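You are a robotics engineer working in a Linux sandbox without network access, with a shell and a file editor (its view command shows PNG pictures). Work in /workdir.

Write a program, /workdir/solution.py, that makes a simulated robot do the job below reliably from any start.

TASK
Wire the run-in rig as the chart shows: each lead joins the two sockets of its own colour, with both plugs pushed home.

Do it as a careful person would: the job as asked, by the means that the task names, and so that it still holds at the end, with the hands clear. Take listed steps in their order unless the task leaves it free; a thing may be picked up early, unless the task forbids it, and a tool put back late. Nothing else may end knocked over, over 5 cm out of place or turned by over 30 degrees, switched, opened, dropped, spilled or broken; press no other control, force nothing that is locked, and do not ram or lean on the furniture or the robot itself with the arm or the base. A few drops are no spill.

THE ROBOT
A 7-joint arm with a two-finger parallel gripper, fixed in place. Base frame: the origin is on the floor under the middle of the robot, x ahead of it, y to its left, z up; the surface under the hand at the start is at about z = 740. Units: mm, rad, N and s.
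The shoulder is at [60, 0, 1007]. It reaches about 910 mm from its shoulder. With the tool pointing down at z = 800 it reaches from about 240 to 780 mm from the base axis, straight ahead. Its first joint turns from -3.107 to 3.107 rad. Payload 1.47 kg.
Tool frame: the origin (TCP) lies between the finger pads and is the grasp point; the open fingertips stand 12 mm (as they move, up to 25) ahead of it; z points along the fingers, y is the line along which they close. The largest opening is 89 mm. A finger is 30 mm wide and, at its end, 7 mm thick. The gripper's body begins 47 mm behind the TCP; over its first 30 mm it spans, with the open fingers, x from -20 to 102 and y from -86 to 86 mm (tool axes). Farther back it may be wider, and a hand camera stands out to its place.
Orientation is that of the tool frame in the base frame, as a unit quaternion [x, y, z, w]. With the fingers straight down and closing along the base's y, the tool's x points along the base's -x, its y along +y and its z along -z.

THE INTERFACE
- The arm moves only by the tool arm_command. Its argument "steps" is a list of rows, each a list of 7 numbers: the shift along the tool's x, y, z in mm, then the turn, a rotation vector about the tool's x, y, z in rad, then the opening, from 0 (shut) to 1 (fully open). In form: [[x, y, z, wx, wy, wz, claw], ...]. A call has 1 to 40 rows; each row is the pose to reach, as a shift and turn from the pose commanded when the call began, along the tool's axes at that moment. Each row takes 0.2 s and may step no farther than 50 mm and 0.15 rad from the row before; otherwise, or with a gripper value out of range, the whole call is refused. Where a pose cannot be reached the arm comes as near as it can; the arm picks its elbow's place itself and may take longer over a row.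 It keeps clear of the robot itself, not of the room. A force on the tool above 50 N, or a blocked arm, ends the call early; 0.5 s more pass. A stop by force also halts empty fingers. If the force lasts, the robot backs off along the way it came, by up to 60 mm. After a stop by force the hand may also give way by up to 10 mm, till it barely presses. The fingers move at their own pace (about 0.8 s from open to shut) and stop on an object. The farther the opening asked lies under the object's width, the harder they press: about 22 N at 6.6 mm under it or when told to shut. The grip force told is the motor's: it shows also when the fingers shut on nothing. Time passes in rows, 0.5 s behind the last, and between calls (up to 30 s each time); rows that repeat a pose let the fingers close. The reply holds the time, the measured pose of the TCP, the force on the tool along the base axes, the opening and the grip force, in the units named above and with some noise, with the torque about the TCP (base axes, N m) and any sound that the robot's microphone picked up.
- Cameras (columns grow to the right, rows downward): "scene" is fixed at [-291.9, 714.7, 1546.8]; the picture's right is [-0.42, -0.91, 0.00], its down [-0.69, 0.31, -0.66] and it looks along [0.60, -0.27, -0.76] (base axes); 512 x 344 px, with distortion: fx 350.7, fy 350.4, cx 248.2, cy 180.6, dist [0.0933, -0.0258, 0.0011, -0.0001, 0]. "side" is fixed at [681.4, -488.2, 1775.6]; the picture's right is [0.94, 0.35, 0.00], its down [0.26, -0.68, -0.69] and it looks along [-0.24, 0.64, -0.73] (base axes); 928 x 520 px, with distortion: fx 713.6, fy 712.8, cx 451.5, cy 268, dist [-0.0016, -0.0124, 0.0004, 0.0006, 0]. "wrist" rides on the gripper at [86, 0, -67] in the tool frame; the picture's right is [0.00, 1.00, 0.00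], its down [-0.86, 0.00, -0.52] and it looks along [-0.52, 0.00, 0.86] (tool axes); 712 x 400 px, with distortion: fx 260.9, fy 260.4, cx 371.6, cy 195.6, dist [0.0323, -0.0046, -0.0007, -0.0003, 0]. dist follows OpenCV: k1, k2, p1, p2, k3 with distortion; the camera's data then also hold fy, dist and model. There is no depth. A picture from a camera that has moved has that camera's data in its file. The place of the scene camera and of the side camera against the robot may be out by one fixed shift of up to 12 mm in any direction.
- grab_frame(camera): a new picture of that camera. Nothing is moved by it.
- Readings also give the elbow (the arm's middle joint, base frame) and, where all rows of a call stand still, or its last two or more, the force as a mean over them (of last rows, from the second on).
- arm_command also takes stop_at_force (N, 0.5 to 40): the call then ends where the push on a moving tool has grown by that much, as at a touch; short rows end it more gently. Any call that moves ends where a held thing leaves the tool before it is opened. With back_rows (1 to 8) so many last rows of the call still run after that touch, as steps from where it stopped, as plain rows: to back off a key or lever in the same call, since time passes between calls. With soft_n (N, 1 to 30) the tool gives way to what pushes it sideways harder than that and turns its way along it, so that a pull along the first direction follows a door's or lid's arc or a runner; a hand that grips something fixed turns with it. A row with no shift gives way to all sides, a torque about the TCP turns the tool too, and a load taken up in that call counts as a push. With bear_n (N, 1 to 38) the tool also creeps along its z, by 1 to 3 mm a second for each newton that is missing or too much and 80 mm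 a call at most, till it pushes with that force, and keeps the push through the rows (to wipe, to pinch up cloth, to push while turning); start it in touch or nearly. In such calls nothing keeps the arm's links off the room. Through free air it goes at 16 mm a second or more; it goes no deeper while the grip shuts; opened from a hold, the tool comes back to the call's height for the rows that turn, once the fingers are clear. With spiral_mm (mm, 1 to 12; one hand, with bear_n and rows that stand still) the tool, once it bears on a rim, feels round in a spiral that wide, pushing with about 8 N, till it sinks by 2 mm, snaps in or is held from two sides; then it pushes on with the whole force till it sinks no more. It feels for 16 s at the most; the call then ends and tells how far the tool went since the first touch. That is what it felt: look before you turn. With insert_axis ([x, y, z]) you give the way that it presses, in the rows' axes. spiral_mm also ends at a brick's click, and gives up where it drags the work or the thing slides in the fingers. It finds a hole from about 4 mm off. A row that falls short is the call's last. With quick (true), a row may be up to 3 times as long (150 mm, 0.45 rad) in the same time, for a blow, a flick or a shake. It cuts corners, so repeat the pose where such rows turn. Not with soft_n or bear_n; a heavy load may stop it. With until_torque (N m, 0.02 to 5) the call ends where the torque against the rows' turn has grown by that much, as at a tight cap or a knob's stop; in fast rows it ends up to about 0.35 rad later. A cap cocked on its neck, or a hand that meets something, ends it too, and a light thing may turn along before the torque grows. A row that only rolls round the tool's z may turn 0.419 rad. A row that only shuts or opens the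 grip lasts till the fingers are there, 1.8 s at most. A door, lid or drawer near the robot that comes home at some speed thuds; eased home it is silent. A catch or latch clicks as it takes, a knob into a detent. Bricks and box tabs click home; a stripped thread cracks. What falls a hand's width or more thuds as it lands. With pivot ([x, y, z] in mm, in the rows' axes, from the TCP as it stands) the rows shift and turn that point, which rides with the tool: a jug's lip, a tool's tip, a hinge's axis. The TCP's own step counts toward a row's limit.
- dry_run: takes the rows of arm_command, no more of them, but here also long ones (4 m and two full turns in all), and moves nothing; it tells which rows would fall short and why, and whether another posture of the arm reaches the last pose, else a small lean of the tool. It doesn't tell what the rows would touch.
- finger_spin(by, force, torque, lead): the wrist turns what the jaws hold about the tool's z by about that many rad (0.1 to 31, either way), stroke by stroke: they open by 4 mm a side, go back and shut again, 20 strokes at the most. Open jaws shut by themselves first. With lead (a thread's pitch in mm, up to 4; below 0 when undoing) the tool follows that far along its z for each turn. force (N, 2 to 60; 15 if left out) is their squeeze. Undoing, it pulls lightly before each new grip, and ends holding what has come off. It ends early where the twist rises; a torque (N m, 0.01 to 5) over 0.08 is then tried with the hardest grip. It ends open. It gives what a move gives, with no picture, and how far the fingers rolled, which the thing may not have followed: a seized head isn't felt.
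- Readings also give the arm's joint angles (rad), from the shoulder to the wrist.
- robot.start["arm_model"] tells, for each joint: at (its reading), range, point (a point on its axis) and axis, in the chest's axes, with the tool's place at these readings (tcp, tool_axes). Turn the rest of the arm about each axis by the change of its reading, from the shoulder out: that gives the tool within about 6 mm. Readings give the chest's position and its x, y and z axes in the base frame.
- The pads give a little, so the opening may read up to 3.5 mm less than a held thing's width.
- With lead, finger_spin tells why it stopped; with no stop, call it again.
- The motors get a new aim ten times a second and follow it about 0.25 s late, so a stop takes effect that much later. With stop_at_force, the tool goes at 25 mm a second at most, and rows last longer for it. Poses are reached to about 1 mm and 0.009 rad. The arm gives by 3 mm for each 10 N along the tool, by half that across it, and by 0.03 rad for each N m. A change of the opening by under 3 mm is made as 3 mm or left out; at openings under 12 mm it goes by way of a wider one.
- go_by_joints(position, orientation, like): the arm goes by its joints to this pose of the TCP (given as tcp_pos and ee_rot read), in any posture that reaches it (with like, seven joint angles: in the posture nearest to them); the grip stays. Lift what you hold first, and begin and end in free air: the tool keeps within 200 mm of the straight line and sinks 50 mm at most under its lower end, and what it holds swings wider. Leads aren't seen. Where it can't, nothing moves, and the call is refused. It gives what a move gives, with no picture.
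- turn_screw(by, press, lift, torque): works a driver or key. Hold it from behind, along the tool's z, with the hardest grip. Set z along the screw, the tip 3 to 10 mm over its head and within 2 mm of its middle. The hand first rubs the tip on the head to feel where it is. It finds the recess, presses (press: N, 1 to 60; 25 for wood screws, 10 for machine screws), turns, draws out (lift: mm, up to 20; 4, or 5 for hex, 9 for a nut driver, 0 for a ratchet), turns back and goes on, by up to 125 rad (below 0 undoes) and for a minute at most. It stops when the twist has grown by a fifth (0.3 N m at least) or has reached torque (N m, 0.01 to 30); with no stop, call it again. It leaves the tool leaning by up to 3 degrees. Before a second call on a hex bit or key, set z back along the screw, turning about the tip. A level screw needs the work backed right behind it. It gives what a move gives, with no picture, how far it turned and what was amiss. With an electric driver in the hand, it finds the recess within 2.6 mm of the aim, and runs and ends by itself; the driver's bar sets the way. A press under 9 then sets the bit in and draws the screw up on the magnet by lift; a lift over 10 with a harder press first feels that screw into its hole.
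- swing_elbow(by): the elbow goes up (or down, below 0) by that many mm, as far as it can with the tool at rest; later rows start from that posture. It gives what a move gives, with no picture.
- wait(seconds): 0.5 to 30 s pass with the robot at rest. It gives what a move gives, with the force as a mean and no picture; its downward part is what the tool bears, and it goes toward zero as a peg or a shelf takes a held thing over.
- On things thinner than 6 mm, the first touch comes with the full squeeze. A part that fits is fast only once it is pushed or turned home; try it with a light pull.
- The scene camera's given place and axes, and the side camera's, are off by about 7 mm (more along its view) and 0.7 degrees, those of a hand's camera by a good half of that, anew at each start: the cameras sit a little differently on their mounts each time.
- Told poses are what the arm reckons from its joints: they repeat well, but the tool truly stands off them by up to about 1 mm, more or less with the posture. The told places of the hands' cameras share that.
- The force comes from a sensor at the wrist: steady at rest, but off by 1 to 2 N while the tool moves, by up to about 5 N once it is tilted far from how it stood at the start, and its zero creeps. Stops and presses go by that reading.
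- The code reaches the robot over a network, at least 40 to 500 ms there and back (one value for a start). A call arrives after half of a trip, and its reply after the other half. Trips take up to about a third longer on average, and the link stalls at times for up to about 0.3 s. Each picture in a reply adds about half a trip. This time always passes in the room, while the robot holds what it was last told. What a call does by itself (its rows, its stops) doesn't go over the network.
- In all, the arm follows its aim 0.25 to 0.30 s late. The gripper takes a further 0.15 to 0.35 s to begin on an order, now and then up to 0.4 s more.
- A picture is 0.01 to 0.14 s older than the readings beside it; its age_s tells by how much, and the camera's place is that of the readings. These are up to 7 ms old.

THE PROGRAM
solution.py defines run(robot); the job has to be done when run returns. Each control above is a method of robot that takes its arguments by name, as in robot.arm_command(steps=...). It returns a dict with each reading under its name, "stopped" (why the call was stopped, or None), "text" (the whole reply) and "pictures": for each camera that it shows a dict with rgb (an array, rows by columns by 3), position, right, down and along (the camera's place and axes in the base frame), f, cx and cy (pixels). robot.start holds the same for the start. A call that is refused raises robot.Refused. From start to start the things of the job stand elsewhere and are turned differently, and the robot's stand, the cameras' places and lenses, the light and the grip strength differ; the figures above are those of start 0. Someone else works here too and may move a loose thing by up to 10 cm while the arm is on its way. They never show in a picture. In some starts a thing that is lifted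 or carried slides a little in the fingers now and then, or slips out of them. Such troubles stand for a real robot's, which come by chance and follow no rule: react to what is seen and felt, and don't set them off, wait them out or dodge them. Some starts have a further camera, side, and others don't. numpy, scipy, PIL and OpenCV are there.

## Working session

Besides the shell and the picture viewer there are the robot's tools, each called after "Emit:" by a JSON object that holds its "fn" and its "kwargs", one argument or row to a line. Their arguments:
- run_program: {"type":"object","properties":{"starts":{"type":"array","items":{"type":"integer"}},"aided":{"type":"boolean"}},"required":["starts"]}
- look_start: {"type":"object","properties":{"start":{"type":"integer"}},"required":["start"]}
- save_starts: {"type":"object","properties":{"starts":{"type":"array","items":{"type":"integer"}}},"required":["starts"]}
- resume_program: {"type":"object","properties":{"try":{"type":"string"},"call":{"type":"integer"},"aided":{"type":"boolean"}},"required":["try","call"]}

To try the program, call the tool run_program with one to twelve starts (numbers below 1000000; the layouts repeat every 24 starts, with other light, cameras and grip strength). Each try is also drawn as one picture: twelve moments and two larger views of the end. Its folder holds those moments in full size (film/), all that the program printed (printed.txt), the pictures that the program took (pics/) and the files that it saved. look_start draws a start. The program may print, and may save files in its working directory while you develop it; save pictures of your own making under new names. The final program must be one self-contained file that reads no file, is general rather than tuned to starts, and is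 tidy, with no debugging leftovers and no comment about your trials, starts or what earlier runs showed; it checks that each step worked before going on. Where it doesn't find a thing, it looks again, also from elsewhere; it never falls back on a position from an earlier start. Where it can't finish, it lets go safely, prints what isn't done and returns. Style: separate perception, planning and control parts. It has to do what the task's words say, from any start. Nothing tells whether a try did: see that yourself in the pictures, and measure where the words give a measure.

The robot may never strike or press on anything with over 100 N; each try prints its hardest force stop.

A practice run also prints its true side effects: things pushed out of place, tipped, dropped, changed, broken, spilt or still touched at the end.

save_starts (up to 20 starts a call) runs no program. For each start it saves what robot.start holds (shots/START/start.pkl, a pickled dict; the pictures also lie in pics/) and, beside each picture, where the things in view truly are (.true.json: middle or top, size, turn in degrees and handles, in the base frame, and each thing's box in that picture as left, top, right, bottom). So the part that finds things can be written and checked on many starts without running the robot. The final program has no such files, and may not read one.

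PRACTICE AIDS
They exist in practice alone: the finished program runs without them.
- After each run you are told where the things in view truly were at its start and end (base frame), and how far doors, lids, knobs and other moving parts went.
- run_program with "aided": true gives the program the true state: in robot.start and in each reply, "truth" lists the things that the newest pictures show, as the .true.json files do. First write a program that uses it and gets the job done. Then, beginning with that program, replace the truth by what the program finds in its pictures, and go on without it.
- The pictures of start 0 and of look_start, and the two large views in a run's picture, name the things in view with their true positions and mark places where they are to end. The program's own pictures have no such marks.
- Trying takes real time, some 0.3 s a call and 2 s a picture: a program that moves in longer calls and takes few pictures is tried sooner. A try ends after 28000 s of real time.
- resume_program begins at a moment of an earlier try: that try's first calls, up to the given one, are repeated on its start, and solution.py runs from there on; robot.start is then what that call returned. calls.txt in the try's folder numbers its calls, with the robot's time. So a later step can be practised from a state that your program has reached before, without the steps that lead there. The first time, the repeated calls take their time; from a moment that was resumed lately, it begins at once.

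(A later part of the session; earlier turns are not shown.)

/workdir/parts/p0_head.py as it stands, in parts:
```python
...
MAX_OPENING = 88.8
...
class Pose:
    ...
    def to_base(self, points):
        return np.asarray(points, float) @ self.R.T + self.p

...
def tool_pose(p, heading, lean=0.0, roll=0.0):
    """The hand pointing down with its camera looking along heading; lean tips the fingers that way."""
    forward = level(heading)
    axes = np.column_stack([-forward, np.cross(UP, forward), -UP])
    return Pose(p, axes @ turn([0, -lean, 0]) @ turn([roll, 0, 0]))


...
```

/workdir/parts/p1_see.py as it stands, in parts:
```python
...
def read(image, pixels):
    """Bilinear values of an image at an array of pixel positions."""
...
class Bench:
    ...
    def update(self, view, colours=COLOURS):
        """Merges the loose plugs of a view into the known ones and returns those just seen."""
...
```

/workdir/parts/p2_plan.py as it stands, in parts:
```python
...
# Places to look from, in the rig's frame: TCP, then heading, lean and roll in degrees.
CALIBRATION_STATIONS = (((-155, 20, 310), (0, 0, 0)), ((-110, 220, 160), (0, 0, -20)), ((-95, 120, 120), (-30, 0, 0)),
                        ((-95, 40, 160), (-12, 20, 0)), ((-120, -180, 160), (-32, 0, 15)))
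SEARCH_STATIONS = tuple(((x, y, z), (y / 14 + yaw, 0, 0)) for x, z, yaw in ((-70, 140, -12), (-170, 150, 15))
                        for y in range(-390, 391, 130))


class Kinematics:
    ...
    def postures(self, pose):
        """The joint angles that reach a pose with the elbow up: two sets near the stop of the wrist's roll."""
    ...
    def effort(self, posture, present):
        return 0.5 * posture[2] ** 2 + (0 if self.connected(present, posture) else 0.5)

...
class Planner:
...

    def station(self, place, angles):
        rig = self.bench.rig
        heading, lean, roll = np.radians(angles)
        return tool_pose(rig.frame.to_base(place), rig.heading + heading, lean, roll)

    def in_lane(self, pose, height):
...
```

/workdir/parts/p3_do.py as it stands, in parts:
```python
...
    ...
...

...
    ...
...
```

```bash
        at_socket = kinematics.postures(tool_pose(rig.seat(socket).p + 20 * UP, rig.heading))
        for grip in self.grips_for(plug):
            if grip.cost >= (20 if best is None else best.cost):
                break
            for lean in np.radians([0, 5, 12, 22]):
                tool = grip.tool(rig.bench_z, lean)
                postures = kinematics.postures(tool) if self.clears_rig(tool, grip.opening) else []
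                for posture in postures:
                    onward = [other for other in at_socket if kinematics.connected(posture, other)]
                    direct = bool(onward) and grip.part == "body" and lean < 0.1
                    cost = grip.cost + 4 * lean + kinematics.effort(posture, joints)
                    cost += kinematics.effort(onward[0], posture) if direct else 3.5 * (grip.part == "body")
                    if best is None or cost < best.cost:
                        best = Pick(grip, tool, posture, direct, cost)
                if postures:
                    break
        return best

    def plan_set_down(self, colour, tool, held, joints):
        """The hand's pose that lays what it holds on a free spot, from where it is easily picked up again.

        held is the pose, in the tool frame, of the plug or of the bit of cord.
        """
        bench, rig = self.bench, self.bench.rig
        here = rig.frame.to_local(tool.p)
        anchors = [rig.seat(k).p for k in rig.sockets_of(colour) if k in bench.seated]
        area = grid(np.arange(-36, 37, 4), np.arange(-24, 25, 4), [0])
        spots = []
        for x, y, heading in grid((-110, -145, -180), np.arange(-320, 321, 20), np.radians([0, -35, 35, -75, 75])):
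            if abs(y - here[1]) < 260:
                spot = Pose.lying(rig.frame.to_base([x, y, (tool * held).p[2] * 0 + BODY_HALF]), rig.heading + heading)
                cost = (25 * bench.clutter(spot.to_base(area), colour).mean() + abs(heading) + abs(y - here[1]) / 200
                        + sum(max(np.linalg.norm(spot.p - anchor) - 190, 0) / 10 for anchor in anchors)
                        + max(self.kinematics.distance(spot.p) - 600, 0) / 30
                        + 3 * sum(np.linalg.norm(spot.p - other.p) < 30 for other in self.failed_grips))
                spots.append((cost, spot))
        targets = []
        for cost, spot in sorted(spots, key=lambda entry: entry[0])[:120]:
            target = spot * held.inverse()
            neighbours = plug_spheres([other.pose for other in bench.loose])
            cost += self.blocking(target, GRIP_OPENING, bench.seated) + 5 * (hand_clearance(target, 40, neighbours) < 3)
            targets.append((cost, target))
        for _, target in sorted(targets, key=lambda entry: entry[0]):
            if self.clears_rig(target, GRIP_OPENING) and self.kinematics.best_posture(target, joints, True) is not None:
                return target
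        return None
EOF
cat > parts/p3_do.py <<'EOF'


# ======================================================================== control

class Setback(Exception):
    """A step did not work; the job goes on from a fresh look."""


class Arm:
    """Moves the hand and keeps its readings."""

    def __init__(self, robot):
        self.robot = robot
        self.kinematics = Kinematics(robot.start)
        self.note(robot.start)
        self.aim, self.claw = self.pose, min(self.opening / MAX_OPENING, 1.0)

    def note(self, reply):
        self.pose = Pose(reply["tcp_pos"], Rotation.from_quat(reply["ee_rot"]).as_matrix())
        self.joints = np.array(reply["joint angles"], float)
        self.opening, self.force = reply["opening"], np.array(reply["contact_force"], float)

    def move(self, *waypoints, opening=None, rest=1, stride=45.0, guard=None, pushing=False):
        """Goes straight from waypoint to waypoint; False if it was stopped or fell short.

        guard is the growth of force that stops it; with pushing it need not arrive, and keeps up the push.
        """
        if opening is not None:
            self.claw = opening / MAX_OPENING
        path, last = [], self.aim
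        for waypoint in waypoints:
            step = last.step_to(waypoint)
            count = int(np.ceil(max(np.linalg.norm(step[:3]) / stride, np.linalg.norm(step[3:]) / 0.13, 1)))
            path += [last.nudged(step * min(k / count, 1)) for k in range(1, count + rest + 1)]
            last = waypoint
        options = {} if guard is None else {"stop_at_force": guard}
        for first in range(0, len(path), 20):
            part = path[first:first + 20]
            reply = self.robot.arm_command(steps=[self.aim.step_to(pose).tolist() + [self.claw] for pose in part], **options)
            self.note(reply)
            self.aim = part[-1]
            if reply["stopped"] or not (pushing or self.aim.near(self.pose, 4, 0.05)):
                self.aim = Pose(self.pose.p, self.aim.R) if self.aim.near(self.pose, np.inf, 0.015) else self.pose
                return False
            if not pushing:
                self.aim = Pose((self.aim.p + self.pose.p) / 2, self.aim.R)
        return True

    def set_fingers(self, opening):
        self.move(self.aim, opening=opening, rest=3, pushing=True)

    def relax(self):
        """Ends a push by aiming at where the hand is."""
        self.move(Pose(self.pose.p, self.aim.R), pushing=True)

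    def go_by_joints(self, pose, posture):
        try:
            reply = self.robot.go_by_joints(position=pose.p.tolist(), like=posture.tolist(),
                                            orientation=Rotation.from_matrix(pose.R).as_quat().tolist())
        except self.robot.Refused:
            return False
        self.note(reply)
        arrived = self.pose.near(pose, 4, 0.05)
        self.aim = pose if arrived else self.pose
        return arrived

    def picture(self):
        return self.robot.grab_frame(camera="wrist")["pictures"]["wrist"]


class Wiring:
    """The job, step by step, each step checked before the next."""

    MOST_MOVES = 45

    def __init__(self, robot):
        self.arm, self.bench = Arm(robot), Bench()
        self.kinematics = self.arm.kinematics
        self.planner = Planner(self.kinematics, self.bench)
        self.first_view = self.bench.view_of(robot.start["pictures"]["wrist"], self.arm.pose, self.arm.opening)
        self.searched = []

    # ---------------------------------------------------------------- getting about and looking

    def look(self):
        return self.bench.view_of(self.arm.picture(), self.arm.pose, self.arm.opening)

    def travel(self, pose, opening, posture=None):
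        """Takes the empty hand to a pose over the bench, turning the wrist right round if it must."""
        arm, planner = self.arm, self.planner
        posture = self.kinematics.best_posture(pose, arm.joints) if posture is None else posture
        if posture is None or not planner.clears_rig(pose, opening):
            return False
        height = max(arm.aim.p[2] - self.bench.rig.bench_z, CARRY_HEIGHT)
        if self.kinematics.connected(arm.joints, posture):
            way = [pose]
            between = [arm.aim.nudged(arm.aim.step_to(pose) * share) for share in np.linspace(0.1, 0.9, 9)]
            if not all(planner.clears_rig(step, opening, 6) for step in between):
                way = [planner.in_lane(arm.aim, height), planner.in_lane(pose, height), pose]
            if arm.move(*way, opening=opening):
                return True
        arm.move(planner.in_lane(arm.aim, max(height, TURN_HEIGHT)), opening=opening)
        return arm.go_by_joints(planner.in_lane(pose, TURN_HEIGHT), posture) and arm.move(pose)

    def find_rig(self):
        """Looks for the sockets from where the hand is, then from higher places all round."""
        arm, view = self.arm, self.first_view
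        azimuth = heading_of(arm.pose.p - self.kinematics.shoulder)
        height = max(arm.pose.p[2], NOMINAL_BENCH_Z + 330)
        for swing in (0, 0.5, -0.5, 1.0, -1.0, 1.6, -1.6, None):
            self.bench.rig = find_rig(view)
            if self.bench.rig is not None or swing is None:
                break
            place = self.kinematics.shoulder + 400 * level(azimuth + swing)
            arm.move(arm.aim.at_height(height), tool_pose(place, azimuth + swing - 0.3).at_height(height), opening=MAX_OPENING)
            view = self.look()
        return self.bench.rig is not None

    def survey(self):
        """Calibrates the camera on the sockets from several places, and notes the plugs seen from there."""
        bench, views = self.bench, []
        for number, station in enumerate(CALIBRATION_STATIONS + SEARCH_STATIONS[1:6]):
            if not self.travel(self.planner.station(*station), MAX_OPENING):
                continue
            views.append(self.look())
            if len(views) == 1:
                bench.rig = find_rig(views[0]) or bench.rig
                bench.colour = bench_colour_in(views[0], bench.rig)
                views[0].segment(bench.colour)
            bench.rig, bench.mount, counts, error = calibrate(views, bench.rig, bench.mount, 12)
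            if number >= len(CALIBRATION_STATIONS) - 1 and sum(count >= 3 for count in counts) >= 4 and error < 0.4:
                for view in views:
                    view.set_mount(bench.mount)
                    bench.update(view)
                return True
        return False

    def search(self, colours):
        """Looks for plugs of these colours from the likeliest place not yet tried; False if none is left."""
        rig = self.bench.rig
        likely = np.mean([rig.holes[k] for k in rig.sockets_of(colours[0])], 0) - 80 * rig.inward
        likely = likely + 0.5 * ((likely - rig.frame.p) @ rig.left) * rig.left
        for station in sorted(SEARCH_STATIONS, key=lambda s: np.linalg.norm(rig.frame.to_base(s[0]) - likely)):
            if station not in self.searched:
                self.searched.append(station)
                if self.travel(self.planner.station(*station), MAX_OPENING):
                    self.bench.update(self.look())
                    return True
        return False

    # ---------------------------------------------------------------- handling a plug

    def approach(self, plug, socket):
        """Hovers over a plug until a look from there confirms the pick."""
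        pick = self.planner.plan_pick(plug, socket, self.arm.joints)
        for _ in range(4):
            if pick is None:
                self.planner.failed_grips += [spot for spot, _, _ in self.planner.spots_on(plug)]
                raise Setback(f"no way to grip a {plug.colour} plug")
            if not self.travel(pick.tool.shifted(HOVER_HEIGHT * UP), pick.grip.opening, pick.posture):
                self.planner.failed_grips.append(pick.grip.spot)
                raise Setback(f"could not get over a {plug.colour} plug")
            view, expected = self.look(), plug
            seen = self.bench.update(view, [plug.colour])
            plug = min(seen, key=lambda other: np.linalg.norm(other.pose.p - expected.pose.p), default=None)
            if plug is None or np.linalg.norm(plug.pose.p - expected.pose.p) > 60:
                self.bench.forget(expected)
                self.bench.phantoms.append(expected.pose.p)
                raise Setback(f"a {expected.colour} plug is not where it was seen")
            pick = self.planner.plan_pick(plug, socket, self.arm.joints)
            if (pick is not None and self.kinematics.connected(self.arm.joints, pick.posture)
                    and self.arm.pose.near(pick.tool.shifted(HOVER_HEIGHT * UP), 25, 0.3)):
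                return pick
        self.planner.failed_grips.append(plug.pose)
        raise Setback(f"a {plug.colour} plug looks different each time")

    def grasp(self, pick):
        """Closes the fingers on a plug or its cord; returns the pose of what they hold in the tool frame."""
        arm, grip, plug = self.arm, pick.grip, pick.grip.plug
        arm.move(pick.tool.shifted(HOVER_HEIGHT * UP), pick.tool.shifted(50 * UP), opening=grip.opening, rest=0)
        arm.move(pick.tool, guard=5, stride=8)
        self.bench.disturb(plug.colour)
        narrowest, widest = (0.6, 10.5) if grip.part == "cord" else (10.8, 14.6)
        if arm.pose.p[2] - pick.tool.p[2] + grip.gap < 7.5:
            arm.set_fingers(0)
            if narrowest < arm.opening < widest:
                self.bench.forget(plug)
                lying = Pose.lying(grip.spot.p, plug.pose.heading) if grip.part == "cord" else plug.pose
                centre = arm.pose.to_local(lying.at_height(self.bench.rig.bench_z + BODY_HALF).p) * [1, 0, 1]
                heading = pick.grip.spot.heading + np.pi * (abs(wrap(grip.spot.heading - plug.pose.heading)) > 2.4)
                return Pose(centre, pick.tool.R.T @ turn(heading * UP))
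        self.planner.failed_grips.append(grip.spot)
        self.let_go(grip.opening)
        self.bench.update(self.look())
        raise Setback(f"missed a {plug.colour} plug")

    def let_go(self, opening=GRIP_OPENING - 2):
        """Opens the fingers and draws them straight up."""
        self.arm.set_fingers(opening)
        self.arm.move(self.arm.aim.at_height(max(self.arm.aim.p[2], self.bench.rig.bench_z + CARRY_HEIGHT + 15)))

    def carry(self, *waypoints):
        """Moves what is held, gently enough to notice a cord that catches."""
        width = self.arm.opening
        arrived = self.arm.move(*waypoints, guard=7, rest=0)
        if self.arm.opening < 0.6 * width:
            self.let_go()
            self.bench.update(self.look())
            raise Setback("a plug slipped out of the fingers")
        return arrived

    def lift(self, held):
        """Draws the held plug clear of the face and of seated plugs, and up to the lane."""
        arm, rig = self.arm, self.bench.rig
        tip = rig.frame.to_local((arm.pose * held).to_base([PIN_TIP, 0, 0]))
        raised = arm.aim.shifted(16 * UP - 4 * rig.inward)
        drawn = raised.shifted(-np.clip(tip[0] + 46, 0, 50) * rig.inward)
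        return self.carry(raised, drawn, drawn.at_height(rig.bench_z + CARRY_HEIGHT), self.planner.in_lane(drawn, CARRY_HEIGHT))

    def set_down(self, colour, held, nearby=False):
        """Lays the held plug on a free spot, or with nearby where the hand is, and looks at it there."""
        arm, rig = self.arm, self.bench.rig
        target = None if nearby else self.planner.plan_set_down(colour, arm.pose, held, arm.joints)
        if target is None or not self.carry(target.at_height(rig.bench_z + CARRY_HEIGHT)):
            self.carry(self.planner.in_lane(arm.aim, arm.aim.p[2] - rig.bench_z))
            target = arm.aim
        lowest = target.to_base(hand_points(round(arm.opening)))[:, 2].min()
        arm.move(target.shifted((rig.bench_z + 2 - lowest) * UP), guard=4, rest=0)
        self.let_go()
        self.bench.update(self.look())

    # ---------------------------------------------------------------- plugging in

    def line_up(self, socket, held, hole):
        """Looks at plug and hole from the stand-off; returns the held pose, the hole and the camera's place."""
        arm, rig = self.arm, self.bench.rig
        view = self.look()
        held, score = find_held_plug(view, rig, socket, held)
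        seen = find_hole(view, rig.holes[socket], rig)
        return held, score, hole if seen is None else seen, view.tool.to_local(view.camera.p)

    def tool_for(self, held, hole, depth):
        """The hand's pose that holds a plug square to the face, with its tip this deep in the hole."""
        rig = self.bench.rig
        return Pose(hole + (depth - PIN_TIP) * rig.inward, rig.frame.R) * held.inverse()

    def depth_of(self, held, hole):
        return float(((self.arm.pose * held).to_base([PIN_TIP, 0, 0]) - hole) @ self.bench.rig.inward)

    def push_home(self, held, hole):
        """Pushes a plug whose pin is in the hole until it bears on the face; False if it stays short."""
        for _ in range(2):
            self.arm.move(self.tool_for(held, hole, PIN_LENGTH + 8), stride=3, rest=2, guard=30, pushing=True)
            depth = self.depth_of(held, hole)
            self.arm.relax()
            if depth > PIN_LENGTH - 2.5:
                return True
        return False

    def insert(self, socket, held):
        """Brings the held plug to its socket and pushes it home; returns the held pose and whether it went in."""
        arm, rig, hole = self.arm, self.bench.rig, self.bench.rig.holes[socket]
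        before = self.tool_for(held, hole, -STAND_OFF)
        if not self.carry(before.at_height(rig.bench_z + CARRY_HEIGHT), before):
            return held, False
        for sideways, upward in ((0, 0), (0, 0), (1.3, 0), (-1.3, 0), (0, 1.6), (0, -1.6)):
            held, score, hole, camera = self.line_up(socket, held, hole)
            home = self.tool_for(held, hole, PIN_LENGTH)
            if score < 0.4 or not self.planner.clears_rig(home, arm.opening, -1) or home.R[2, 2] > -0.95:
                break
            aim = hole + sideways * rig.left + upward * UP
            self.carry(self.tool_for(held, aim, -4))
            arm.move(self.tool_for(held, aim, 6), stride=1.5, guard=11, pushing=True)
            pressed = arm.force @ rig.inward < -6
            if self.depth_of(held, hole) > 3.8 and not pressed:
                self.push_home(held, hole)
                return held, True
            tip = held.to_base([PIN_TIP, 0, 0])
            sight = unit(tip - camera)
            held = held.shifted(sight * np.clip(-(self.depth_of(held, hole) - 0.4) / ((arm.pose.R @ sight) @ rig.inward), -6, 6))
            arm.move(self.tool_for(held, aim, -4), pushing=True)
            self.carry(self.tool_for(held, hole, -STAND_OFF))
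        return held, False

    def check_seat(self, socket, view):
        """Pushes again on a plug that a view shows standing out; notes whether the socket is done."""
        arm, rig = self.arm, self.bench.rig
        gap = seat_gap(view, rig, socket)
        for _ in range(2):
            if gap is None or gap < 2.2:
                break
            plug = rig.seat(socket).shifted(-gap * rig.inward)
            tool = tool_pose(plug.p - (USUAL_SETBACK + 1) * rig.inward + 20 * UP, rig.heading)
            if self.travel(tool.at_height(rig.bench_z + CARRY_HEIGHT + 15), GRIP_OPENING - 2) and arm.move(tool, guard=5):
                arm.set_fingers(0)
                self.push_home(arm.pose.inverse() * plug, rig.holes[socket])
            self.let_go()
            gap = seat_gap(self.look(), rig, socket)
        if gap is None:
            self.bench.seated.discard(socket)
        else:
            self.bench.seated.add(socket)
        self.gaps[socket] = gap

    def wire(self, plug, socket):
        """Takes one plug to its socket, or else to a spot from which that is easier."""
        pick = self.approach(plug, socket)
        held = self.grasp(pick)
        if not self.lift(held):
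            self.planner.failed_grips.append(pick.grip.spot)
            return self.set_down(plug.colour, held, nearby=True)
        if not pick.direct:
            return self.set_down(plug.colour, held)
        held, inserted = self.insert(socket, held)
        if not inserted:
            self.planner.failed_sockets.append(socket)
            self.carry(self.planner.in_lane(self.arm.aim, CARRY_HEIGHT))
            return self.set_down(plug.colour, held)
        self.let_go()
        view = self.look()
        self.check_seat(socket, view)
        self.bench.update(view)
        self.searched = []

    def inspect(self):
        """Looks at every seated plug once more, from the front; True if none has come out."""
        rig, count = self.bench.rig, len(self.bench.seated)
        for group in ((7, 8, 9), (4, 5, 6), (2, 3), (0, 1)):
            place = rig.frame.to_local(rig.holes[list(group)].mean(0)) * [0, 1, 0] + [-35, 0, CARRY_HEIGHT + 25]
            if self.travel(self.planner.station(place, (0, 0, 0)), MAX_OPENING):
                view = self.look()
                for socket in self.bench.seated.intersection(group):
                    self.check_seat(socket, view)
        return len(self.bench.seated) == count

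    def do(self):
        """Does the job; returns what is left undone."""
        bench = self.bench
        self.gaps = {}
        if not (self.find_rig() and self.survey()):
            return ["the rig's sockets were not found, so no lead is plugged in"]
        for _ in range(self.MOST_MOVES):
            while bench.unseen_colours() and len(self.searched) < 2 and self.search(bench.unseen_colours()):
                pass
            move = self.planner.next_move(self.arm.pose.p)
            while move is None and bench.unseen_colours() and self.search(bench.unseen_colours()):
                move = self.planner.next_move(self.arm.pose.p)
            if move is None:
                if self.inspect():
                    break
                continue
            try:
                self.wire(*move)
            except Setback as setback:
                print("Trying again:", setback)
        self.arm.move(self.planner.in_lane(self.arm.aim, TURN_HEIGHT))
        return [f"{colour} socket {k + 1} of 10 has " + ("no plug" if k not in bench.seated else "a plug that is not home")
                for k, (colour, _) in enumerate(SOCKETS) if k not in bench.seated or self.gaps[k] >= 2.2]


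def run(robot):
    undone = Wiring(robot).do()
    print("Not done: " + "; ".join(undone) if undone else "All ten plugs are home.")
EOF
cat > parts/p9_dev.py <<'EOF'


# ---- development wrapper (not part of the final program)
import pickle, time, traceback
np.set_printoptions(precision=1, suppress=True, linewidth=200)
_LOG = []
_T = [0.0]
_W = [None]
def say(*a): print('%6.1f' % _T[0], *a, flush=True)
class Recorder:
    def __init__(s, robot):
        s.r, s.start, s.Refused = robot, robot.start, robot.Refused
        _LOG.append(('start', None, robot.start)); s.n = 0; s.truth = robot.start.get('truth')
    def __getattr__(s, name):
        def call(**kw):
            try: r = getattr(s.r, name)(**kw)
            except s.Refused as e:
                _LOG.append((name, kw, str(e))); say('REFUSED', name, e); raise
            _T[0] = r.get('t', _T[0])
            q = dict(r)
            if q.get('pictures'):
                s.n += 1
                q['pictures'] = {k: dict(p, rgb=cv2.imencode('.png', p['rgb'])[1]) for k, p in q['pictures'].items()}
                say('   picture', s.n, 'call', len(_LOG))
            _LOG.append((name, kw, q))
            if r.get('stopped'): say('   STOP call', len(_LOG) - 1, r['stopped'][:90], r.get('contact_force'), r.get('opening'))
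            if name == 'go_by_joints': say('   by joints', r['joint angles'])
            if 'out of reach' in r['text']: say('   SHORT call', len(_LOG) - 1)
            for k in r:
                if 'sound' in k or 'heard' in k: say('   SOUND', r[k])
            return r
        return call
def _loc(p):
    rig = _W[0].bench.rig
    return '%s h%.0f' % (rig.frame.to_local(p.p), np.degrees(wrap(p.heading - rig.heading)))
def _hook(owner, name, after):
    f = owner[name] if isinstance(owner, dict) else getattr(owner, name)
    def g(*a, **k):
        r = f(*a, **k); after(r, *a, **k); return r
    if isinstance(owner, dict): owner[name] = g
    else: setattr(owner, name, g)
G = globals()
_hook(G, 'calibrate', lambda r, *a: say('calibrate', r[1][:3], np.degrees(r[1][3:]), r[0].frame.p, r[2], round(r[3], 2)))
_hook(Bench, 'update', lambda r, b, *a: say('   loose', ' | '.join('%s%s %s %.2f' % ('*' * (p in r), p.colour[:3], _loc(p.pose), p.trust) for p in b.loose if p in r), '; kept', len(b.loose) - len(r)))
_hook(Planner, 'next_move', lambda r, *a: say('MOVE', r and (r[0].colour, _loc(r[0].pose), '%.2f' % r[0].trust, r[1])))
_hook(Planner, 'plan_pick', lambda r, *a: say('   pick', r and (r.grip.part, 'set %.0f' % -r.grip.plug.pose.to_local(r.grip.spot.p)[0], r.grip.opening, r.grip.gap, 'lean %.0f' % np.degrees(np.arccos(-r.tool.R[2, 2])), 'direct' if r.direct else 'STAGE', '%.1f %.1f' % (r.grip.cost, r.cost), str(r.posture))))
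_hook(Planner, 'plan_set_down', lambda r, *a: say('   set down', r and _loc(r)))
_hook(Wiring, 'grasp', lambda r, w, *a: say('   grasp', r.p, w.arm.opening))
_hook(G, 'find_held_plug', lambda r, v, rig, k, h: say('   held', h.step_to(r[0])[:3], np.degrees(h.step_to(r[0])[3:]), '%.2f' % r[1]))
_hook(G, 'find_hole', lambda r, v, g, rig: say('   hole', None if r is None else rig.frame.R.T @ (r - g)))
_hook(Wiring, 'depth_of', lambda r, w, held, hole: say('   depth', w.bench.rig.frame.R.T @ ((w.arm.pose * held).to_base([PIN_TIP, 0, 0]) - hole), 'F', w.bench.rig.frame.R.T @ w.arm.force))
_hook(G, 'seat_gap', lambda r, v, rig, k: say('   gap', k, r if r is None else round(r, 1)))
_hook(Wiring, 'search', lambda r, w, c: say('search', c, r))
def run(robot):
    t0 = time.time(); rec = Recorder(robot)
    try:
        _W[0] = Wiring(rec); undone = _W[0].do()
        print("Not done: " + "; ".join(undone) if undone else "All ten plugs are home.")
    except Exception:
        traceback.print_exc(); print(traceback.format_exc())
    finally:
        if not getattr(robot, 'replay', False): pickle.dump(_LOG, open('log.pkl', 'wb'))
    say('real', round(time.time() - t0), 'pictures', rec.n)
EOF
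cat > build.sh <<'EOF'
#!/bin/sh
cd /workdir
if [ "$1" = dev ]; then cat parts/p0_head.py parts/p1_see.py parts/p2_plan.py parts/p3_do.py parts/p9_dev.py > solution.py
else cat parts/p0_head.py parts/p1_see.py parts/p2_plan.py parts/p3_do.py > solution.py; fi
python3 -m py_compile solution.py && wc -l solution.py
EOF
chmod +x build.sh; ./build.sh dev
cat > t_plan.py <<'EOF'
import pickle,time
exec(open('solution.py').read())
class W: pass
for s in (0,4,7):
    st=pickle.load(open(f'shots/{s}/start.pkl','rb')); K=Kinematics(st)
    H,M=pickle.load(open(f'tmp/cal{s}.pkl','rb')); B=Bench(); B.rig=Rig(H); B.mount=M; _W[0]=W; W.bench=B; P=Planner(K,B)
    q=np.array(st['joint angles']); print(K.forward(q).p, st['tcp_pos'])
    for i in (0,1,2,9):
        d=pickle.load(open(f'runs/004_start{s}/v{i:02d}.pkl','rb')); m=d['move']
        v=B.view_of(d['pic'],Pose(m['tcp_pos'],Rotation.from_quat(m['ee_rot']).as_matrix()),m['opening'])
        if B.colour is None: B.colour=bench_colour_in(v,B.rig); v.segment(B.colour)
        B.update(v)
    for stn in CALIBRATION_STATIONS+SEARCH_STATIONS:
        t=time.time(); p=P.station(*stn); print(stn,[np.round(x[[2,6]],2) for x in K.postures(p)],P.clears_rig(p,88.8),round(time.time()-t,2))
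    hand=np.array(st['tcp_pos'])
    while True:
        t=time.time(); mv=P.next_move(hand); t1=time.time()
        if mv is None: break
        pk=P.plan_pick(*mv,q); print('      %.1f %.1f'%(t1-t,time.time()-t1))
        B.forget(mv[0]); B.seated.add(mv[1]); hand=B.rig.holes[mv[1]]
        if pk: q=pk.posture
EOF
python3 t_plan.py 2>&1 | cut -c1-250
```

```text
1388 solution.py
[ 378.6  222.4 1066.3] [378.6, 222.0, 1065.8]
   0.0    loose *red [-48.2 470.5   6.5] h23 0.74 | *red [ -5.1 363.    6.5] h23 0.52 | *bla [-147.3  140.     6.5] h-39 0.71 | *bla [-73.9 229.4   6.5] h-38 0.54 | *yel [-99.3  45.5   6.5] h-13 0.88 | *yel [-73.2 158.5   6.5] h-12 0.84 | *gre [ -96.
   0.0    loose *red [-48.3 470.5   6.6] h22 0.98 | *red [ -5.1 363.    6.6] h22 0.71 | *bla [-74.4 229.7   6.6] h-38 0.98 | *bla [-147.   140.3    6.7] h-40 0.96 | *yel [-98.4  45.4   6.6] h-13 0.98 | *yel [-72.5 158.6   6.5] h-13 0.98 | *gre [ -95.
   0.0    loose *bla [-147.6  139.5    7. ] h-40 0.95 | *yel [-98.6  45.4   6.6] h-12 0.98 | *yel [-72.8 158.4   6.6] h-11 0.98 | *gre [-80.5   5.8   6.6] h-7 0.98 | *gre [ -95.8 -109.4    6.6] h-8 0.97 | *blu [ -73.1 -298.9    6.6] h-3 0.97 ; kept 4
   0.0    loose *red [-48.8 470.4   6.5] h24 0.75 | *red [ -5.3 362.9   6.5] h23 0.63 | *bla [-147.   139.5    6.8] h-40 0.95 | *bla [-74.  229.2   6.5] h-40 0.94 | *yel [-97.9  45.2   6.6] h-13 0.98 | *yel [-72.8 158.5   6.6] h-12 0.98 | *gre [ -95.
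((-155, 20, 310), (0, 0, 0)) [array([1.1, 3. ]), array([ 0., -3.])] True 0.04
((-110, 220, 160), (0, 0, -20)) [array([-1.1,  3. ]), array([ 0.1, -3. ])] True 0.06
((-95, 120, 120), (-30, 0, 0)) [array([-0. , -2.3])] True 0.01
((-95, 40, 160), (-12, 20, 0)) [array([ 0. , -2.4])] True 0.04
((-120, -180, 160), (-32, 0, 15)) [array([-0.1, -2.6])] True 0.04
((-70, -390, 140), (-39.85714285714286, 0, 0)) [array([-0.7,  3. ]), array([ 0.1, -3. ])] True 0.04
((-70, -260, 140), (-30.571428571428573, 0, 0)) [array([-0.9,  3. ]), array([-0., -3.])] True 0.03
((-70, -130, 140), (-21.285714285714285, 0, 0)) [array([-1.1,  3. ]), array([-0. , -2.9])] True 0.03
((-70, 0, 140), (-12.0, 0, 0)) [array([-1.3,  3. ]), array([-0. , -2.8])] True 0.03
((-70, 130, 140), (-2.7142857142857135, 0, 0)) [array([-0. , -2.7])] True 0.03
((-70, 260, 140), (6.571428571428573, 0, 0)) [array([-0. , -2.7])] True 0.03
((-70, 390, 140), (15.857142857142858, 0, 0)) [array([-0. , -2.7])] True 0.04
((-170, -390, 150), (-12.857142857142858, 0, 0)) [array([-0. ,  2.7])] True 0.03
((-170, -260, 150), (-3.571428571428573, 0, 0)) [array([-0. ,  2.8])] True 0.03
((-170, -130, 150), (5.7142857142857135, 0, 0)) [array([0. , 2.9])] True 0.04
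((-170, 0, 150), (15.0, 0, 0)) [array([0.4, 3. ]), array([-1.2, -3. ])] True 0.04
((-170, 130, 150), (24.285714285714285, 0, 0)) [] True 0.04
((-170, 260, 150), (33.57142857142857, 0, 0)) [array([-0.8,  3. ]), array([ 0.3, -3. ])] True 0.03
((-170, 390, 150), (42.85714285714286, 0, 0)) [array([-0.6,  3. ]), array([ 0.2, -3. ])] True 0.04
   0.0 MOVE ('black', '[-147.   139.5    6.8] h-40', '0.95', 3)
   0.0    pick ('body', 'set 8', 26.0, 1.5, 'lean 0', 'direct', '0.0 0.0', '[ 1.2  0.4 -0.   2.2 -0.   0.6 -2. ]')
      0.7 0.1
   0.0 MOVE ('black', '[-74.  229.2   6.5] h-40', '0.94', 1)
   0.0    pick ('body', 'set 8', 26.0, 1.5, 'lean 0', 'direct', '0.0 0.0', '[ 1.3  0.6 -0.   1.8 -0.   0.7 -1.9]')
      1.1 0.1
   0.0 MOVE ('green', '[-79.9   5.4   6.6] h-8', '0.98', 5)
   0.0    pick ('body', 'set 8', 26.0, 1.5, 'lean 0', 'direct', '0.3 0.3', '[ 0.9  0.4 -0.   2.1 -0.   0.6 -2.9]')
      0.5 0.1
   0.0 MOVE ('yellow', '[-72.8 158.5   6.6] h-12', '0.98', 4)
   0.0    pick ('body', 'set 8', 26.0, 1.5, 'lean 0', 'direct', '0.4 0.4', '[ 1.2  0.5 -0.   1.9 -0.   0.7 -2.5]')
      0.4 0.2
   0.0 MOVE ('yellow', '[-97.9  45.2   6.6] h-13', '0.98', 7)
   0.0    pick ('body', 'set 8', 26.0, 1.5, 'lean 0', 'direct', '0.0 0.2', '[ 1.   0.4 -0.   2.2 -0.   0.6 -2.7]')
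      0.6 0.2
   0.0 MOVE ('green', '[ -95.6 -109.4    6.9] h-8', '0.98', 8)
   0.0    pick ('body', 'set 8', 26.0, 5.3, 'lean 0', 'direct', '1.2 1.5', '[ 0.5  0.4  0.2  2.2 -0.2  0.6 -3. ]')
      0.6 0.2
   0.0 MOVE ('blue', '[ -73.1 -298.9    6.6] h-3', '0.97', 6)
   0.0    pick ('body', 'set 8', 26.0, 5.3, 'lean 0', 'direct', '1.2 1.7', '[ 0.3  0.5 -0.   1.9 -0.   0.7  2.7]')
      0.5 0.3
   0.0 MOVE ('blue', '[ -78.9 -414.9    6.5] h-5', '0.79', 9)
   0.0    pick ('body', 'set 15', 26.0, 1.5, 'lean 0', 'direct', '1.3 1.3', '[ 0.2  0.7 -0.   1.7 -0.   0.8  2.6]')
      0.4 0.3
   0.0 MOVE ('red', '[ -5.3 362.9   6.5] h23', '0.63', 2)
   0.0    pick ('body', 'set 8', 26.0, 1.5, 'lean 0', 'direct', '0.0 0.5', '[ 1.4  1.1 -0.   0.9 -0.   1.1 -2.9]')
      0.3 0.4
   0.0 MOVE ('red', '[-48.8 470.4   6.5] h24', '0.75', 0)
   0.0    pick ('body', 'set 15', 26.0, 1.5, 'lean 5', 'direct', '0.7 1.0', '[ 1.6  1.2 -0.   0.8 -0.   1.1 -2.7]')
      0.1 0.9
   0.0 MOVE None
[ 425.   182.7 1063.2] [425.0, 182.6, 1063.6]
   0.0    loose *red [-145.4  204.     6.6] h-16 0.88 | *red [-119.8  321.5    6.5] h-9 0.85 | *bla [-76.6 258.8   6.5] h24 0.84 | *bla [-28.8 153.1   6.5] h24 0.72 | *yel [-36.6 -10.2   6.5] h17 0.97 | *yel [  -1.8 -121.4    6.5] h16 0.73 | *gre [-1
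   0.0    loose *red [-120.   320.8    7. ] h-8 0.98 | *red [-145.5  203.4    7.2] h-15 0.96 | *bla [-29.1 152.9   6.6] h24 0.97 | *bla [-76.4 258.9   6.5] h24 0.95 | *yel [-36.1 -10.    6.7] h17 0.98 | *yel [  -1.4 -121.8    6.5] h14 0.74 | *gre [-1
   0.0    loose *yel [-35.9  -9.3   6.6] h18 0.98 | *yel [  -0.5 -120.6    6.5] h16 0.73 | *gre [-149.3  -98.4    6.3] h19 0.98 | *gre [-111.6 -208.     6.7] h18 0.98 | *blu [ -19.5 -423.5    6.6] h-22 0.98 | *blu [  25.  -316.9    6.6] h-23 0.61 ; k
   0.0    loose *bla [-29.3 153.    6.5] h24 0.81 | *yel [-35.8  -9.6   6.6] h17 0.98 | *yel [  -1.4 -120.9    6.4] h16 0.74 ; kept 7
((-155, 20, 310), (0, 0, 0)) [array([0. , 2.9]), array([-1.2, -3. ])] True 0.06
((-110, 220, 160), (0, 0, -20)) [array([0.1, 2.9])] True 0.08
((-95, 120, 120), (-30, 0, 0)) [array([-0. , -2.7])] True 0.05
((-95, 40, 160), (-12, 20, 0)) [array([1.3, 3. ]), array([-1.3, -3. ])] True 0.1
((-120, -180, 160), (-32, 0, 15)) [array([-1.,  3.]), array([-0.1, -3. ])] True 0.05
((-70, -390, 140), (-39.85714285714286, 0, 0)) [] True 0.07
((-70, -260, 140), (-30.571428571428573, 0, 0)) [array([-0.,  3.]), array([ 0.7, -3. ])] True 0.08
((-70, -130, 140), (-21.285714285714285, 0, 0)) [array([-0.1,  3. ]), array([ 0.7, -3. ])] True 0.07
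((-70, 0, 140), (-12.0, 0, 0)) [array([-0.3,  3. ]), array([ 0.7, -3. ])] True 0.08
((-70, 130, 140), (-2.7142857142857135, 0, 0)) [array([-0.7,  3. ]), array([ 0.5, -3. ])] True 0.07
((-70, 260, 140), (6.571428571428573, 0, 0)) [array([-0.9,  3. ]), array([ 0.1, -3. ])] True 0.07
((-70, 390, 140), (15.857142857142858, 0, 0)) [array([-0.9,  3. ]), array([-0., -3.])] True 0.06
((-170, -390, 150), (-12.857142857142858, 0, 0)) [array([-0. ,  2.5])] True 0.06
((-170, -260, 150), (-3.571428571428573, 0, 0)) [array([-0. ,  2.4])] True 0.06
((-170, -130, 150), (5.7142857142857135, 0, 0)) [array([-0. ,  2.5])] True 0.07
((-170, 0, 150), (15.0, 0, 0)) [array([0. , 2.5])] True 0.07
((-170, 130, 150), (24.285714285714285, 0, 0)) [array([0. , 2.7])] True 0.09
((-170, 260, 150), (33.57142857142857, 0, 0)) [array([0. , 2.8])] True 0.09
((-170, 390, 150), (42.85714285714286, 0, 0)) [array([-0.,  3.])] True 0.07
   0.0 MOVE ('yellow', '[-35.8  -9.6   6.6] h17', '0.98', 4)
   0.0    pick ('body', 'set 8', 26.0, 1.5, 'lean 0', 'direct', '0.0 0.5', '[ 0.5  0.6 -0.   1.9 -0.   0.7  2.6]')
      1.0 0.3
   0.0 MOVE ('green', '[-149.3  -98.4    6.3] h19', '0.98', 5)
   0.0    pick ('body', 'set 8', 26.0, 1.5, 'lean 0', 'direct', '0.0 0.0', '[ 0.3  0.4 -0.   2.2 -0.   0.6  2.3]')
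      0.8 0.1
   0.0 MOVE ('green', '[-111.6 -208.     6.7] h18', '0.98', 8)
   0.0    pick ('body', 'set 8', 26.0, 1.5, 'lean 0', 'direct', '0.0 0.0', '[ 0.1  0.6 -0.   1.8 -0.   0.7  2.2]')
      0.7 0.2
   0.0 MOVE ('black', '[-29.3 153.    6.5] h24', '0.81', 3)
   0.0    pick ('body', 'set 15', 26.0, 1.5, 'lean 0', 'direct', '0.7 0.7', '[ 0.8  0.5 -0.   2.  -0.   0.7  2.7]')
      0.6 0.3
   0.0 MOVE ('black', '[-76.4 258.9   6.5] h24', '0.95', 1)
   0.0    pick ('body', 'set 8', 26.0, 1.5, 'lean 0', 'direct', '0.0 0.2', '[ 1.   0.4 -0.   2.1 -0.   0.6  2.9]')
      0.5 0.2
   0.0 MOVE ('red', '[-120.   320.8    7. ] h-8', '0.98', 0)
   0.0    pick ('body', 'set 8', 26.0, 1.5, 'lean 0', 'direct', '0.0 0.5', '[ 1.2  0.4 -0.   2.2 -0.   0.6 -2.6]')
      0.5 0.3
   0.0 MOVE ('red', '[-145.5  203.4    7.2] h-15', '0.96', 2)
   0.0    pick ('body', 'set 8', 26.0, 5.3, 'lean 0', 'direct', '1.2 1.3', '[ 0.9  0.2 -0.   2.4 -0.   0.5 -2.7]')
      0.4 0.2
   0.0 MOVE ('blue', '[ -19.5 -423.5    6.6] h-22', '0.98', 9)
   0.0    pick ('body', 'set 8', 26.0, 1.5, 'lean 22', 'STAGE', '0.0 5.5', '[-0.1  1.1  0.1  1.   0.1  0.7  2.6]')
      0.4 1.8
   0.0 MOVE ('yellow', '[  -1.4 -120.9    6.4] h16', '0.74', 7)
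   0.0    pick ('cord', 'set 50', 26.0, 0.8, 'lean 0', 'STAGE', '6.0 6.0', '[ 0.3  0.7 -0.   1.7 -0.   0.8  2.6]')
      0.1 0.1
   0.0 MOVE ('blue', '[  25.  -316.9    6.6] h-23', '0.61', 6)
   0.0    pick ('cord', 'set 126', 26.0, 0.8, 'lean 0', 'STAGE', '7.4 7.4', '[ 0.1  0.8 -0.   1.4 -0.   0.9  2.2]')
      0.1 0.2
   0.0 MOVE None
[ 445.3  -71.  1086.4] [445.5, -71.0, 1086.5]
   0.0    loose *red [-131.7  301.5    6.5] h39 0.98 | *red [-204.7  392.     6.5] h38 0.96 | *bla [-79.7  34.9   6.5] h33 0.94 | *bla [-150.8  124.9    6.5] h35 0.74 | *yel [-62.9  92.3   6.5] h5 0.98 | *yel [-55.3 -23.5   6.5] h6 0.98 | *gre [ -67.
   0.0    loose *red [-132.   301.7    6.7] h39 0.99 | *bla [-150.1  125.8    6.7] h35 0.99 | *bla [-79.9  35.7   6.8] h32 0.94 | *yel [-62.7  92.    6.6] h4 0.99 | *yel [-54.7 -23.6   6.7] h6 0.98 | *gre [ -66.9 -194.8    6.7] h-1 0.98 | *gre [-64.4
   0.0    loose *bla [-79.9  35.2   6.6] h34 0.96 | *yel [-54.8 -23.    6.6] h6 0.99 | *gre [-64.6 -77.9   6.6] h-1 0.98 | *gre [ -67.3 -194.2    6.6] h-2 0.98 | *blu [ -68.  -256.8    6.7] h20 0.99 | *blu [ -26.7 -365.2    6.6] h19 0.99 ; kept 4
   0.0    loose *bla [-79.9  35.2   6.6] h34 0.96 | *bla [-151.4  124.4    6.8] h35 0.78 | *yel [-63.4  92.3   6.6] h5 0.99 | *yel [-54.9 -23.3   6.6] h6 0.98 | *gre [-64.8 -78.3   6.6] h-1 0.98 ; kept 5
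((-155, 20, 310), (0, 0, 0)) [array([-0. ,  2.9]), array([-1.2, -3. ])] True 0.03
((-110, 220, 160), (0, 0, -20)) [array([0.1, 2.9])] True 0.04
((-95, 120, 120), (-30, 0, 0)) [array([ 0. , -2.7])] True 0.03
((-95, 40, 160), (-12, 20, 0)) [] True 0.05
((-120, -180, 160), (-32, 0, 15)) [array([-1.,  3.]), array([-0.1, -3. ])] True 0.03
((-70, -390, 140), (-39.85714285714286, 0, 0)) [] True 0.04
((-70, -260, 140), (-30.571428571428573, 0, 0)) [array([-0.,  3.]), array([ 0.7, -3. ])] True 0.04
((-70, -130, 140), (-21.285714285714285, 0, 0)) [array([-0.1,  3. ]), array([ 0.7, -3. ])] True 0.03
((-70, 0, 140), (-12.0, 0, 0)) [array([-0.4,  3. ]), array([ 0.7, -3. ])] True 0.03
((-70, 130, 140), (-2.7142857142857135, 0, 0)) [array([-0.7,  3. ]), array([ 0.5, -3. ])] True 0.03
((-70, 260, 140), (6.571428571428573, 0, 0)) [array([-0.9,  3. ]), array([ 0.1, -3. ])] True 0.03
((-70, 390, 140), (15.857142857142858, 0, 0)) [array([-0.9,  3. ]), array([ 0., -3.])] True 0.03
((-170, -390, 150), (-12.857142857142858, 0, 0)) [array([0. , 2.5])] True 0.04
((-170, -260, 150), (-3.571428571428573, 0, 0)) [array([0. , 2.4])] True 0.03
((-170, -130, 150), (5.7142857142857135, 0, 0)) [array([0. , 2.5])] True 0.03
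((-170, 0, 150), (15.0, 0, 0)) [array([-0. ,  2.5])] True 0.03
((-170, 130, 150), (24.285714285714285, 0, 0)) [array([-0. ,  2.7])] True 0.04
((-170, 260, 150), (33.57142857142857, 0, 0)) [array([-0. ,  2.9])] True 0.04
((-170, 390, 150), (42.85714285714286, 0, 0)) [array([0., 3.]), array([ 1.3, -3. ])] True 0.03
   0.0 MOVE ('black', '[-79.9  35.2   6.6] h34', '0.96', 3)
   0.0    pick ('body', 'set 8', 26.0, 1.5, 'lean 0', 'direct', '0.0 0.0', '[0.6 0.4 0.  2.1 0.  0.6 2.3]')
      0.6 0.1
   0.0 MOVE ('black', '[-151.4  124.4    6.8] h35', '0.78', 1)
   0.0    pick ('body', 'set 8', 26.0, 1.5, 'lean 0', 'direct', '0.0 0.2', '[0.7 0.2 0.  2.4 0.  0.5 2.5]')
      0.5 0.1
   0.0 MOVE ('red', '[-204.7  392.     6.5] h38', '0.96', 0)
   0.0    pick ('body', 'set 8', 26.0, 1.5, 'lean 0', 'direct', '0.0 0.2', '[ 1.6  0.3 -0.2  2.3  0.1  0.5  3. ]')
      0.5 0.1
   0.0 MOVE ('red', '[-132.   301.7    6.7] h39', '0.99', 2)
   0.0    pick ('body', 'set 8', 26.0, 1.5, 'lean 0', 'direct', '0.0 0.0', '[1.1 0.3 0.  2.3 0.  0.5 2.8]')
      0.4 0.1
   0.0 MOVE ('green', '[ -67.3 -194.2    6.6] h-2', '0.98', 8)
   0.0    pick ('body', 'set 8', 26.0, 1.5, 'lean 0', 'direct', '0.8 0.8', '[0.2 0.7 0.  1.7 0.  0.8 2.6]')
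      0.4 0.1
   0.0 MOVE ('yellow', '[-54.9 -23.3   6.6] h6', '0.98', 7)
   0.0    pick ('body', 'set 8', 26.0, 1.5, 'lean 0', 'direct', '1.1 1.1', '[0.5 0.5 0.  2.  0.  0.7 2.7]')
      0.3 0.1
   0.0 MOVE ('green', '[-64.8 -78.3   6.6] h-1', '0.98', 5)
   0.0    pick ('body', 'set 8', 26.0, 1.5, 'lean 0', 'direct', '1.0 1.0', '[0.4 0.5 0.  1.9 0.  0.7 2.8]')
      0.3 0.1
   0.0 MOVE ('yellow', '[-63.4  92.3   6.6] h5', '0.99', 4)
   0.0    pick ('body', 'set 8', 19.0, 1.5, 'lean 0', 'direct', '1.4 1.4', '[0.7 0.4 0.  2.1 0.  0.6 3. ]')
      0.2 0.1
   0.0 MOVE ('blue', '[ -68.  -256.8    6.7] h20', '0.99', 6)
   0.0    pick ('body', 'set 8', 26.0, 1.5, 'lean 0', 'direct', '1.4 1.4', '[0.1 0.8 0.  1.4 0.  0.9 2.1]')
      0.2 0.1
   0.0 MOVE ('blue', '[ -26.7 -365.2    6.6] h19', '0.99', 9)
   0.0    pick ('end', 'set 23', 26.0, 5.3, 'lean 12', 'STAGE', '5.2 6.0', '[-0.1  1.2  0.1  0.8  0.1  1.1  1.9]')
      0.1 0.9
   0.0 MOVE None
```

```bash
cd /workdir && python3 - <<'EOF'
s=open('parts/p2_plan.py').read()
s=s.replace('''    def station(self, place, angles):
        rig = self.bench.rig
        heading, lean, roll = np.radians(angles)
        return tool_pose(rig.frame.to_base(place), rig.heading + heading, lean, roll)
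''','''    def station(self, place, angles, joints):
        """A pose to look from, given in the rig's frame and turned a little if the arm gets there more easily so."""
        rig, kinematics, options = self.bench.rig, self.kinematics, []
        heading, lean, roll = np.radians(angles)
        for swing in (0, -0.2, 0.2, -0.45, 0.45):
            pose = tool_pose(rig.frame.to_base(place), rig.heading + heading + swing, lean, roll)
            options += [(abs(swing) + kinematics.effort(posture, joints), pose) for posture in kinematics.postures(pose)]
        return min(options, key=lambda option: option[0])[1] if options else None
''')
s=s.replace('''CALIBRATION_STATIONS = (((-155, 20, 310), (0, 0, 0)), ((-110, 220, 160), (0, 0, -20)), ((-95, 120, 120), (-30, 0, 0)),
                        ((-95, 40, 160), (-12, 20, 0)), ((-120, -180, 160), (-32, 0, 15)))
SEARCH_STATIONS = tuple(((x, y, z), (y / 14 + yaw, 0, 0)) for x, z, yaw in ((-70, 140, -12), (-170, 150, 15))
                        for y in range(-390, 391, 130))
''','''CALIBRATION_STATIONS = (((-155, 20, 310), (0, 0, 0)), ((-110, 220, 160), (0, 0, -20)), ((-95, 120, 120), (-30, 0, 0)),
                        ((-85, 0, 160), (0, 20, 0)), ((-120, -200, 160), (-10, 0, 15)))
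SEARCH_STATIONS = tuple(((x, y, z), (y / 30, 0, 0)) for x, z in ((-75, 140), (-170, 150)) for y in range(-390, 391, 130))
''')
open('parts/p2_plan.py','w').write(s)
s=open('parts/p3_do.py').read()
s=s.replace('''    def find_rig(self):''','''    def look_from(self, place, angles):
        """A view from a place in the rig's frame; None if the hand cannot get there."""
        pose = self.planner.station(place, angles, self.arm.joints)
        return self.look() if pose is not None and self.travel(pose, MAX_OPENING) else None

    def find_rig(self):''')
s=s.replace('''            if not self.travel(self.planner.station(*station), MAX_OPENING):
                continue
            views.append(self.look())
''','''            view = self.look_from(*station)
            if view is None:
                continue
            views.append(view)
''')
s=s.replace('''                if self.travel(self.planner.station(*station), MAX_OPENING):
                    self.bench.update(self.look())
                    return True
''','''                view = self.look_from(*station)
                if view is not None:
                    self.bench.update(view)
                    return True
''')
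s=s.replace('''            if self.travel(self.planner.station(place, (0, 0, 0)), MAX_OPENING):
                view = self.look()
                for socket in self.bench.seated.intersection(group):
                    self.check_seat(socket, view)
''','''            view = self.look_from(place, (0, 0, 0))
            for socket in self.bench.seated.intersection(group) if view is not None else ():
                self.check_seat(socket, view)
''')
open('parts/p3_do.py','w').write(s)
EOF
./build.sh dev; wc -l parts/*
```

```text
1397 solution.py
  147 parts/p0_head.py
  552 parts/p1_see.py
  266 parts/p2_plan.py
  369 parts/p3_do.py
   63 parts/p9_dev.py
 1397 total
```

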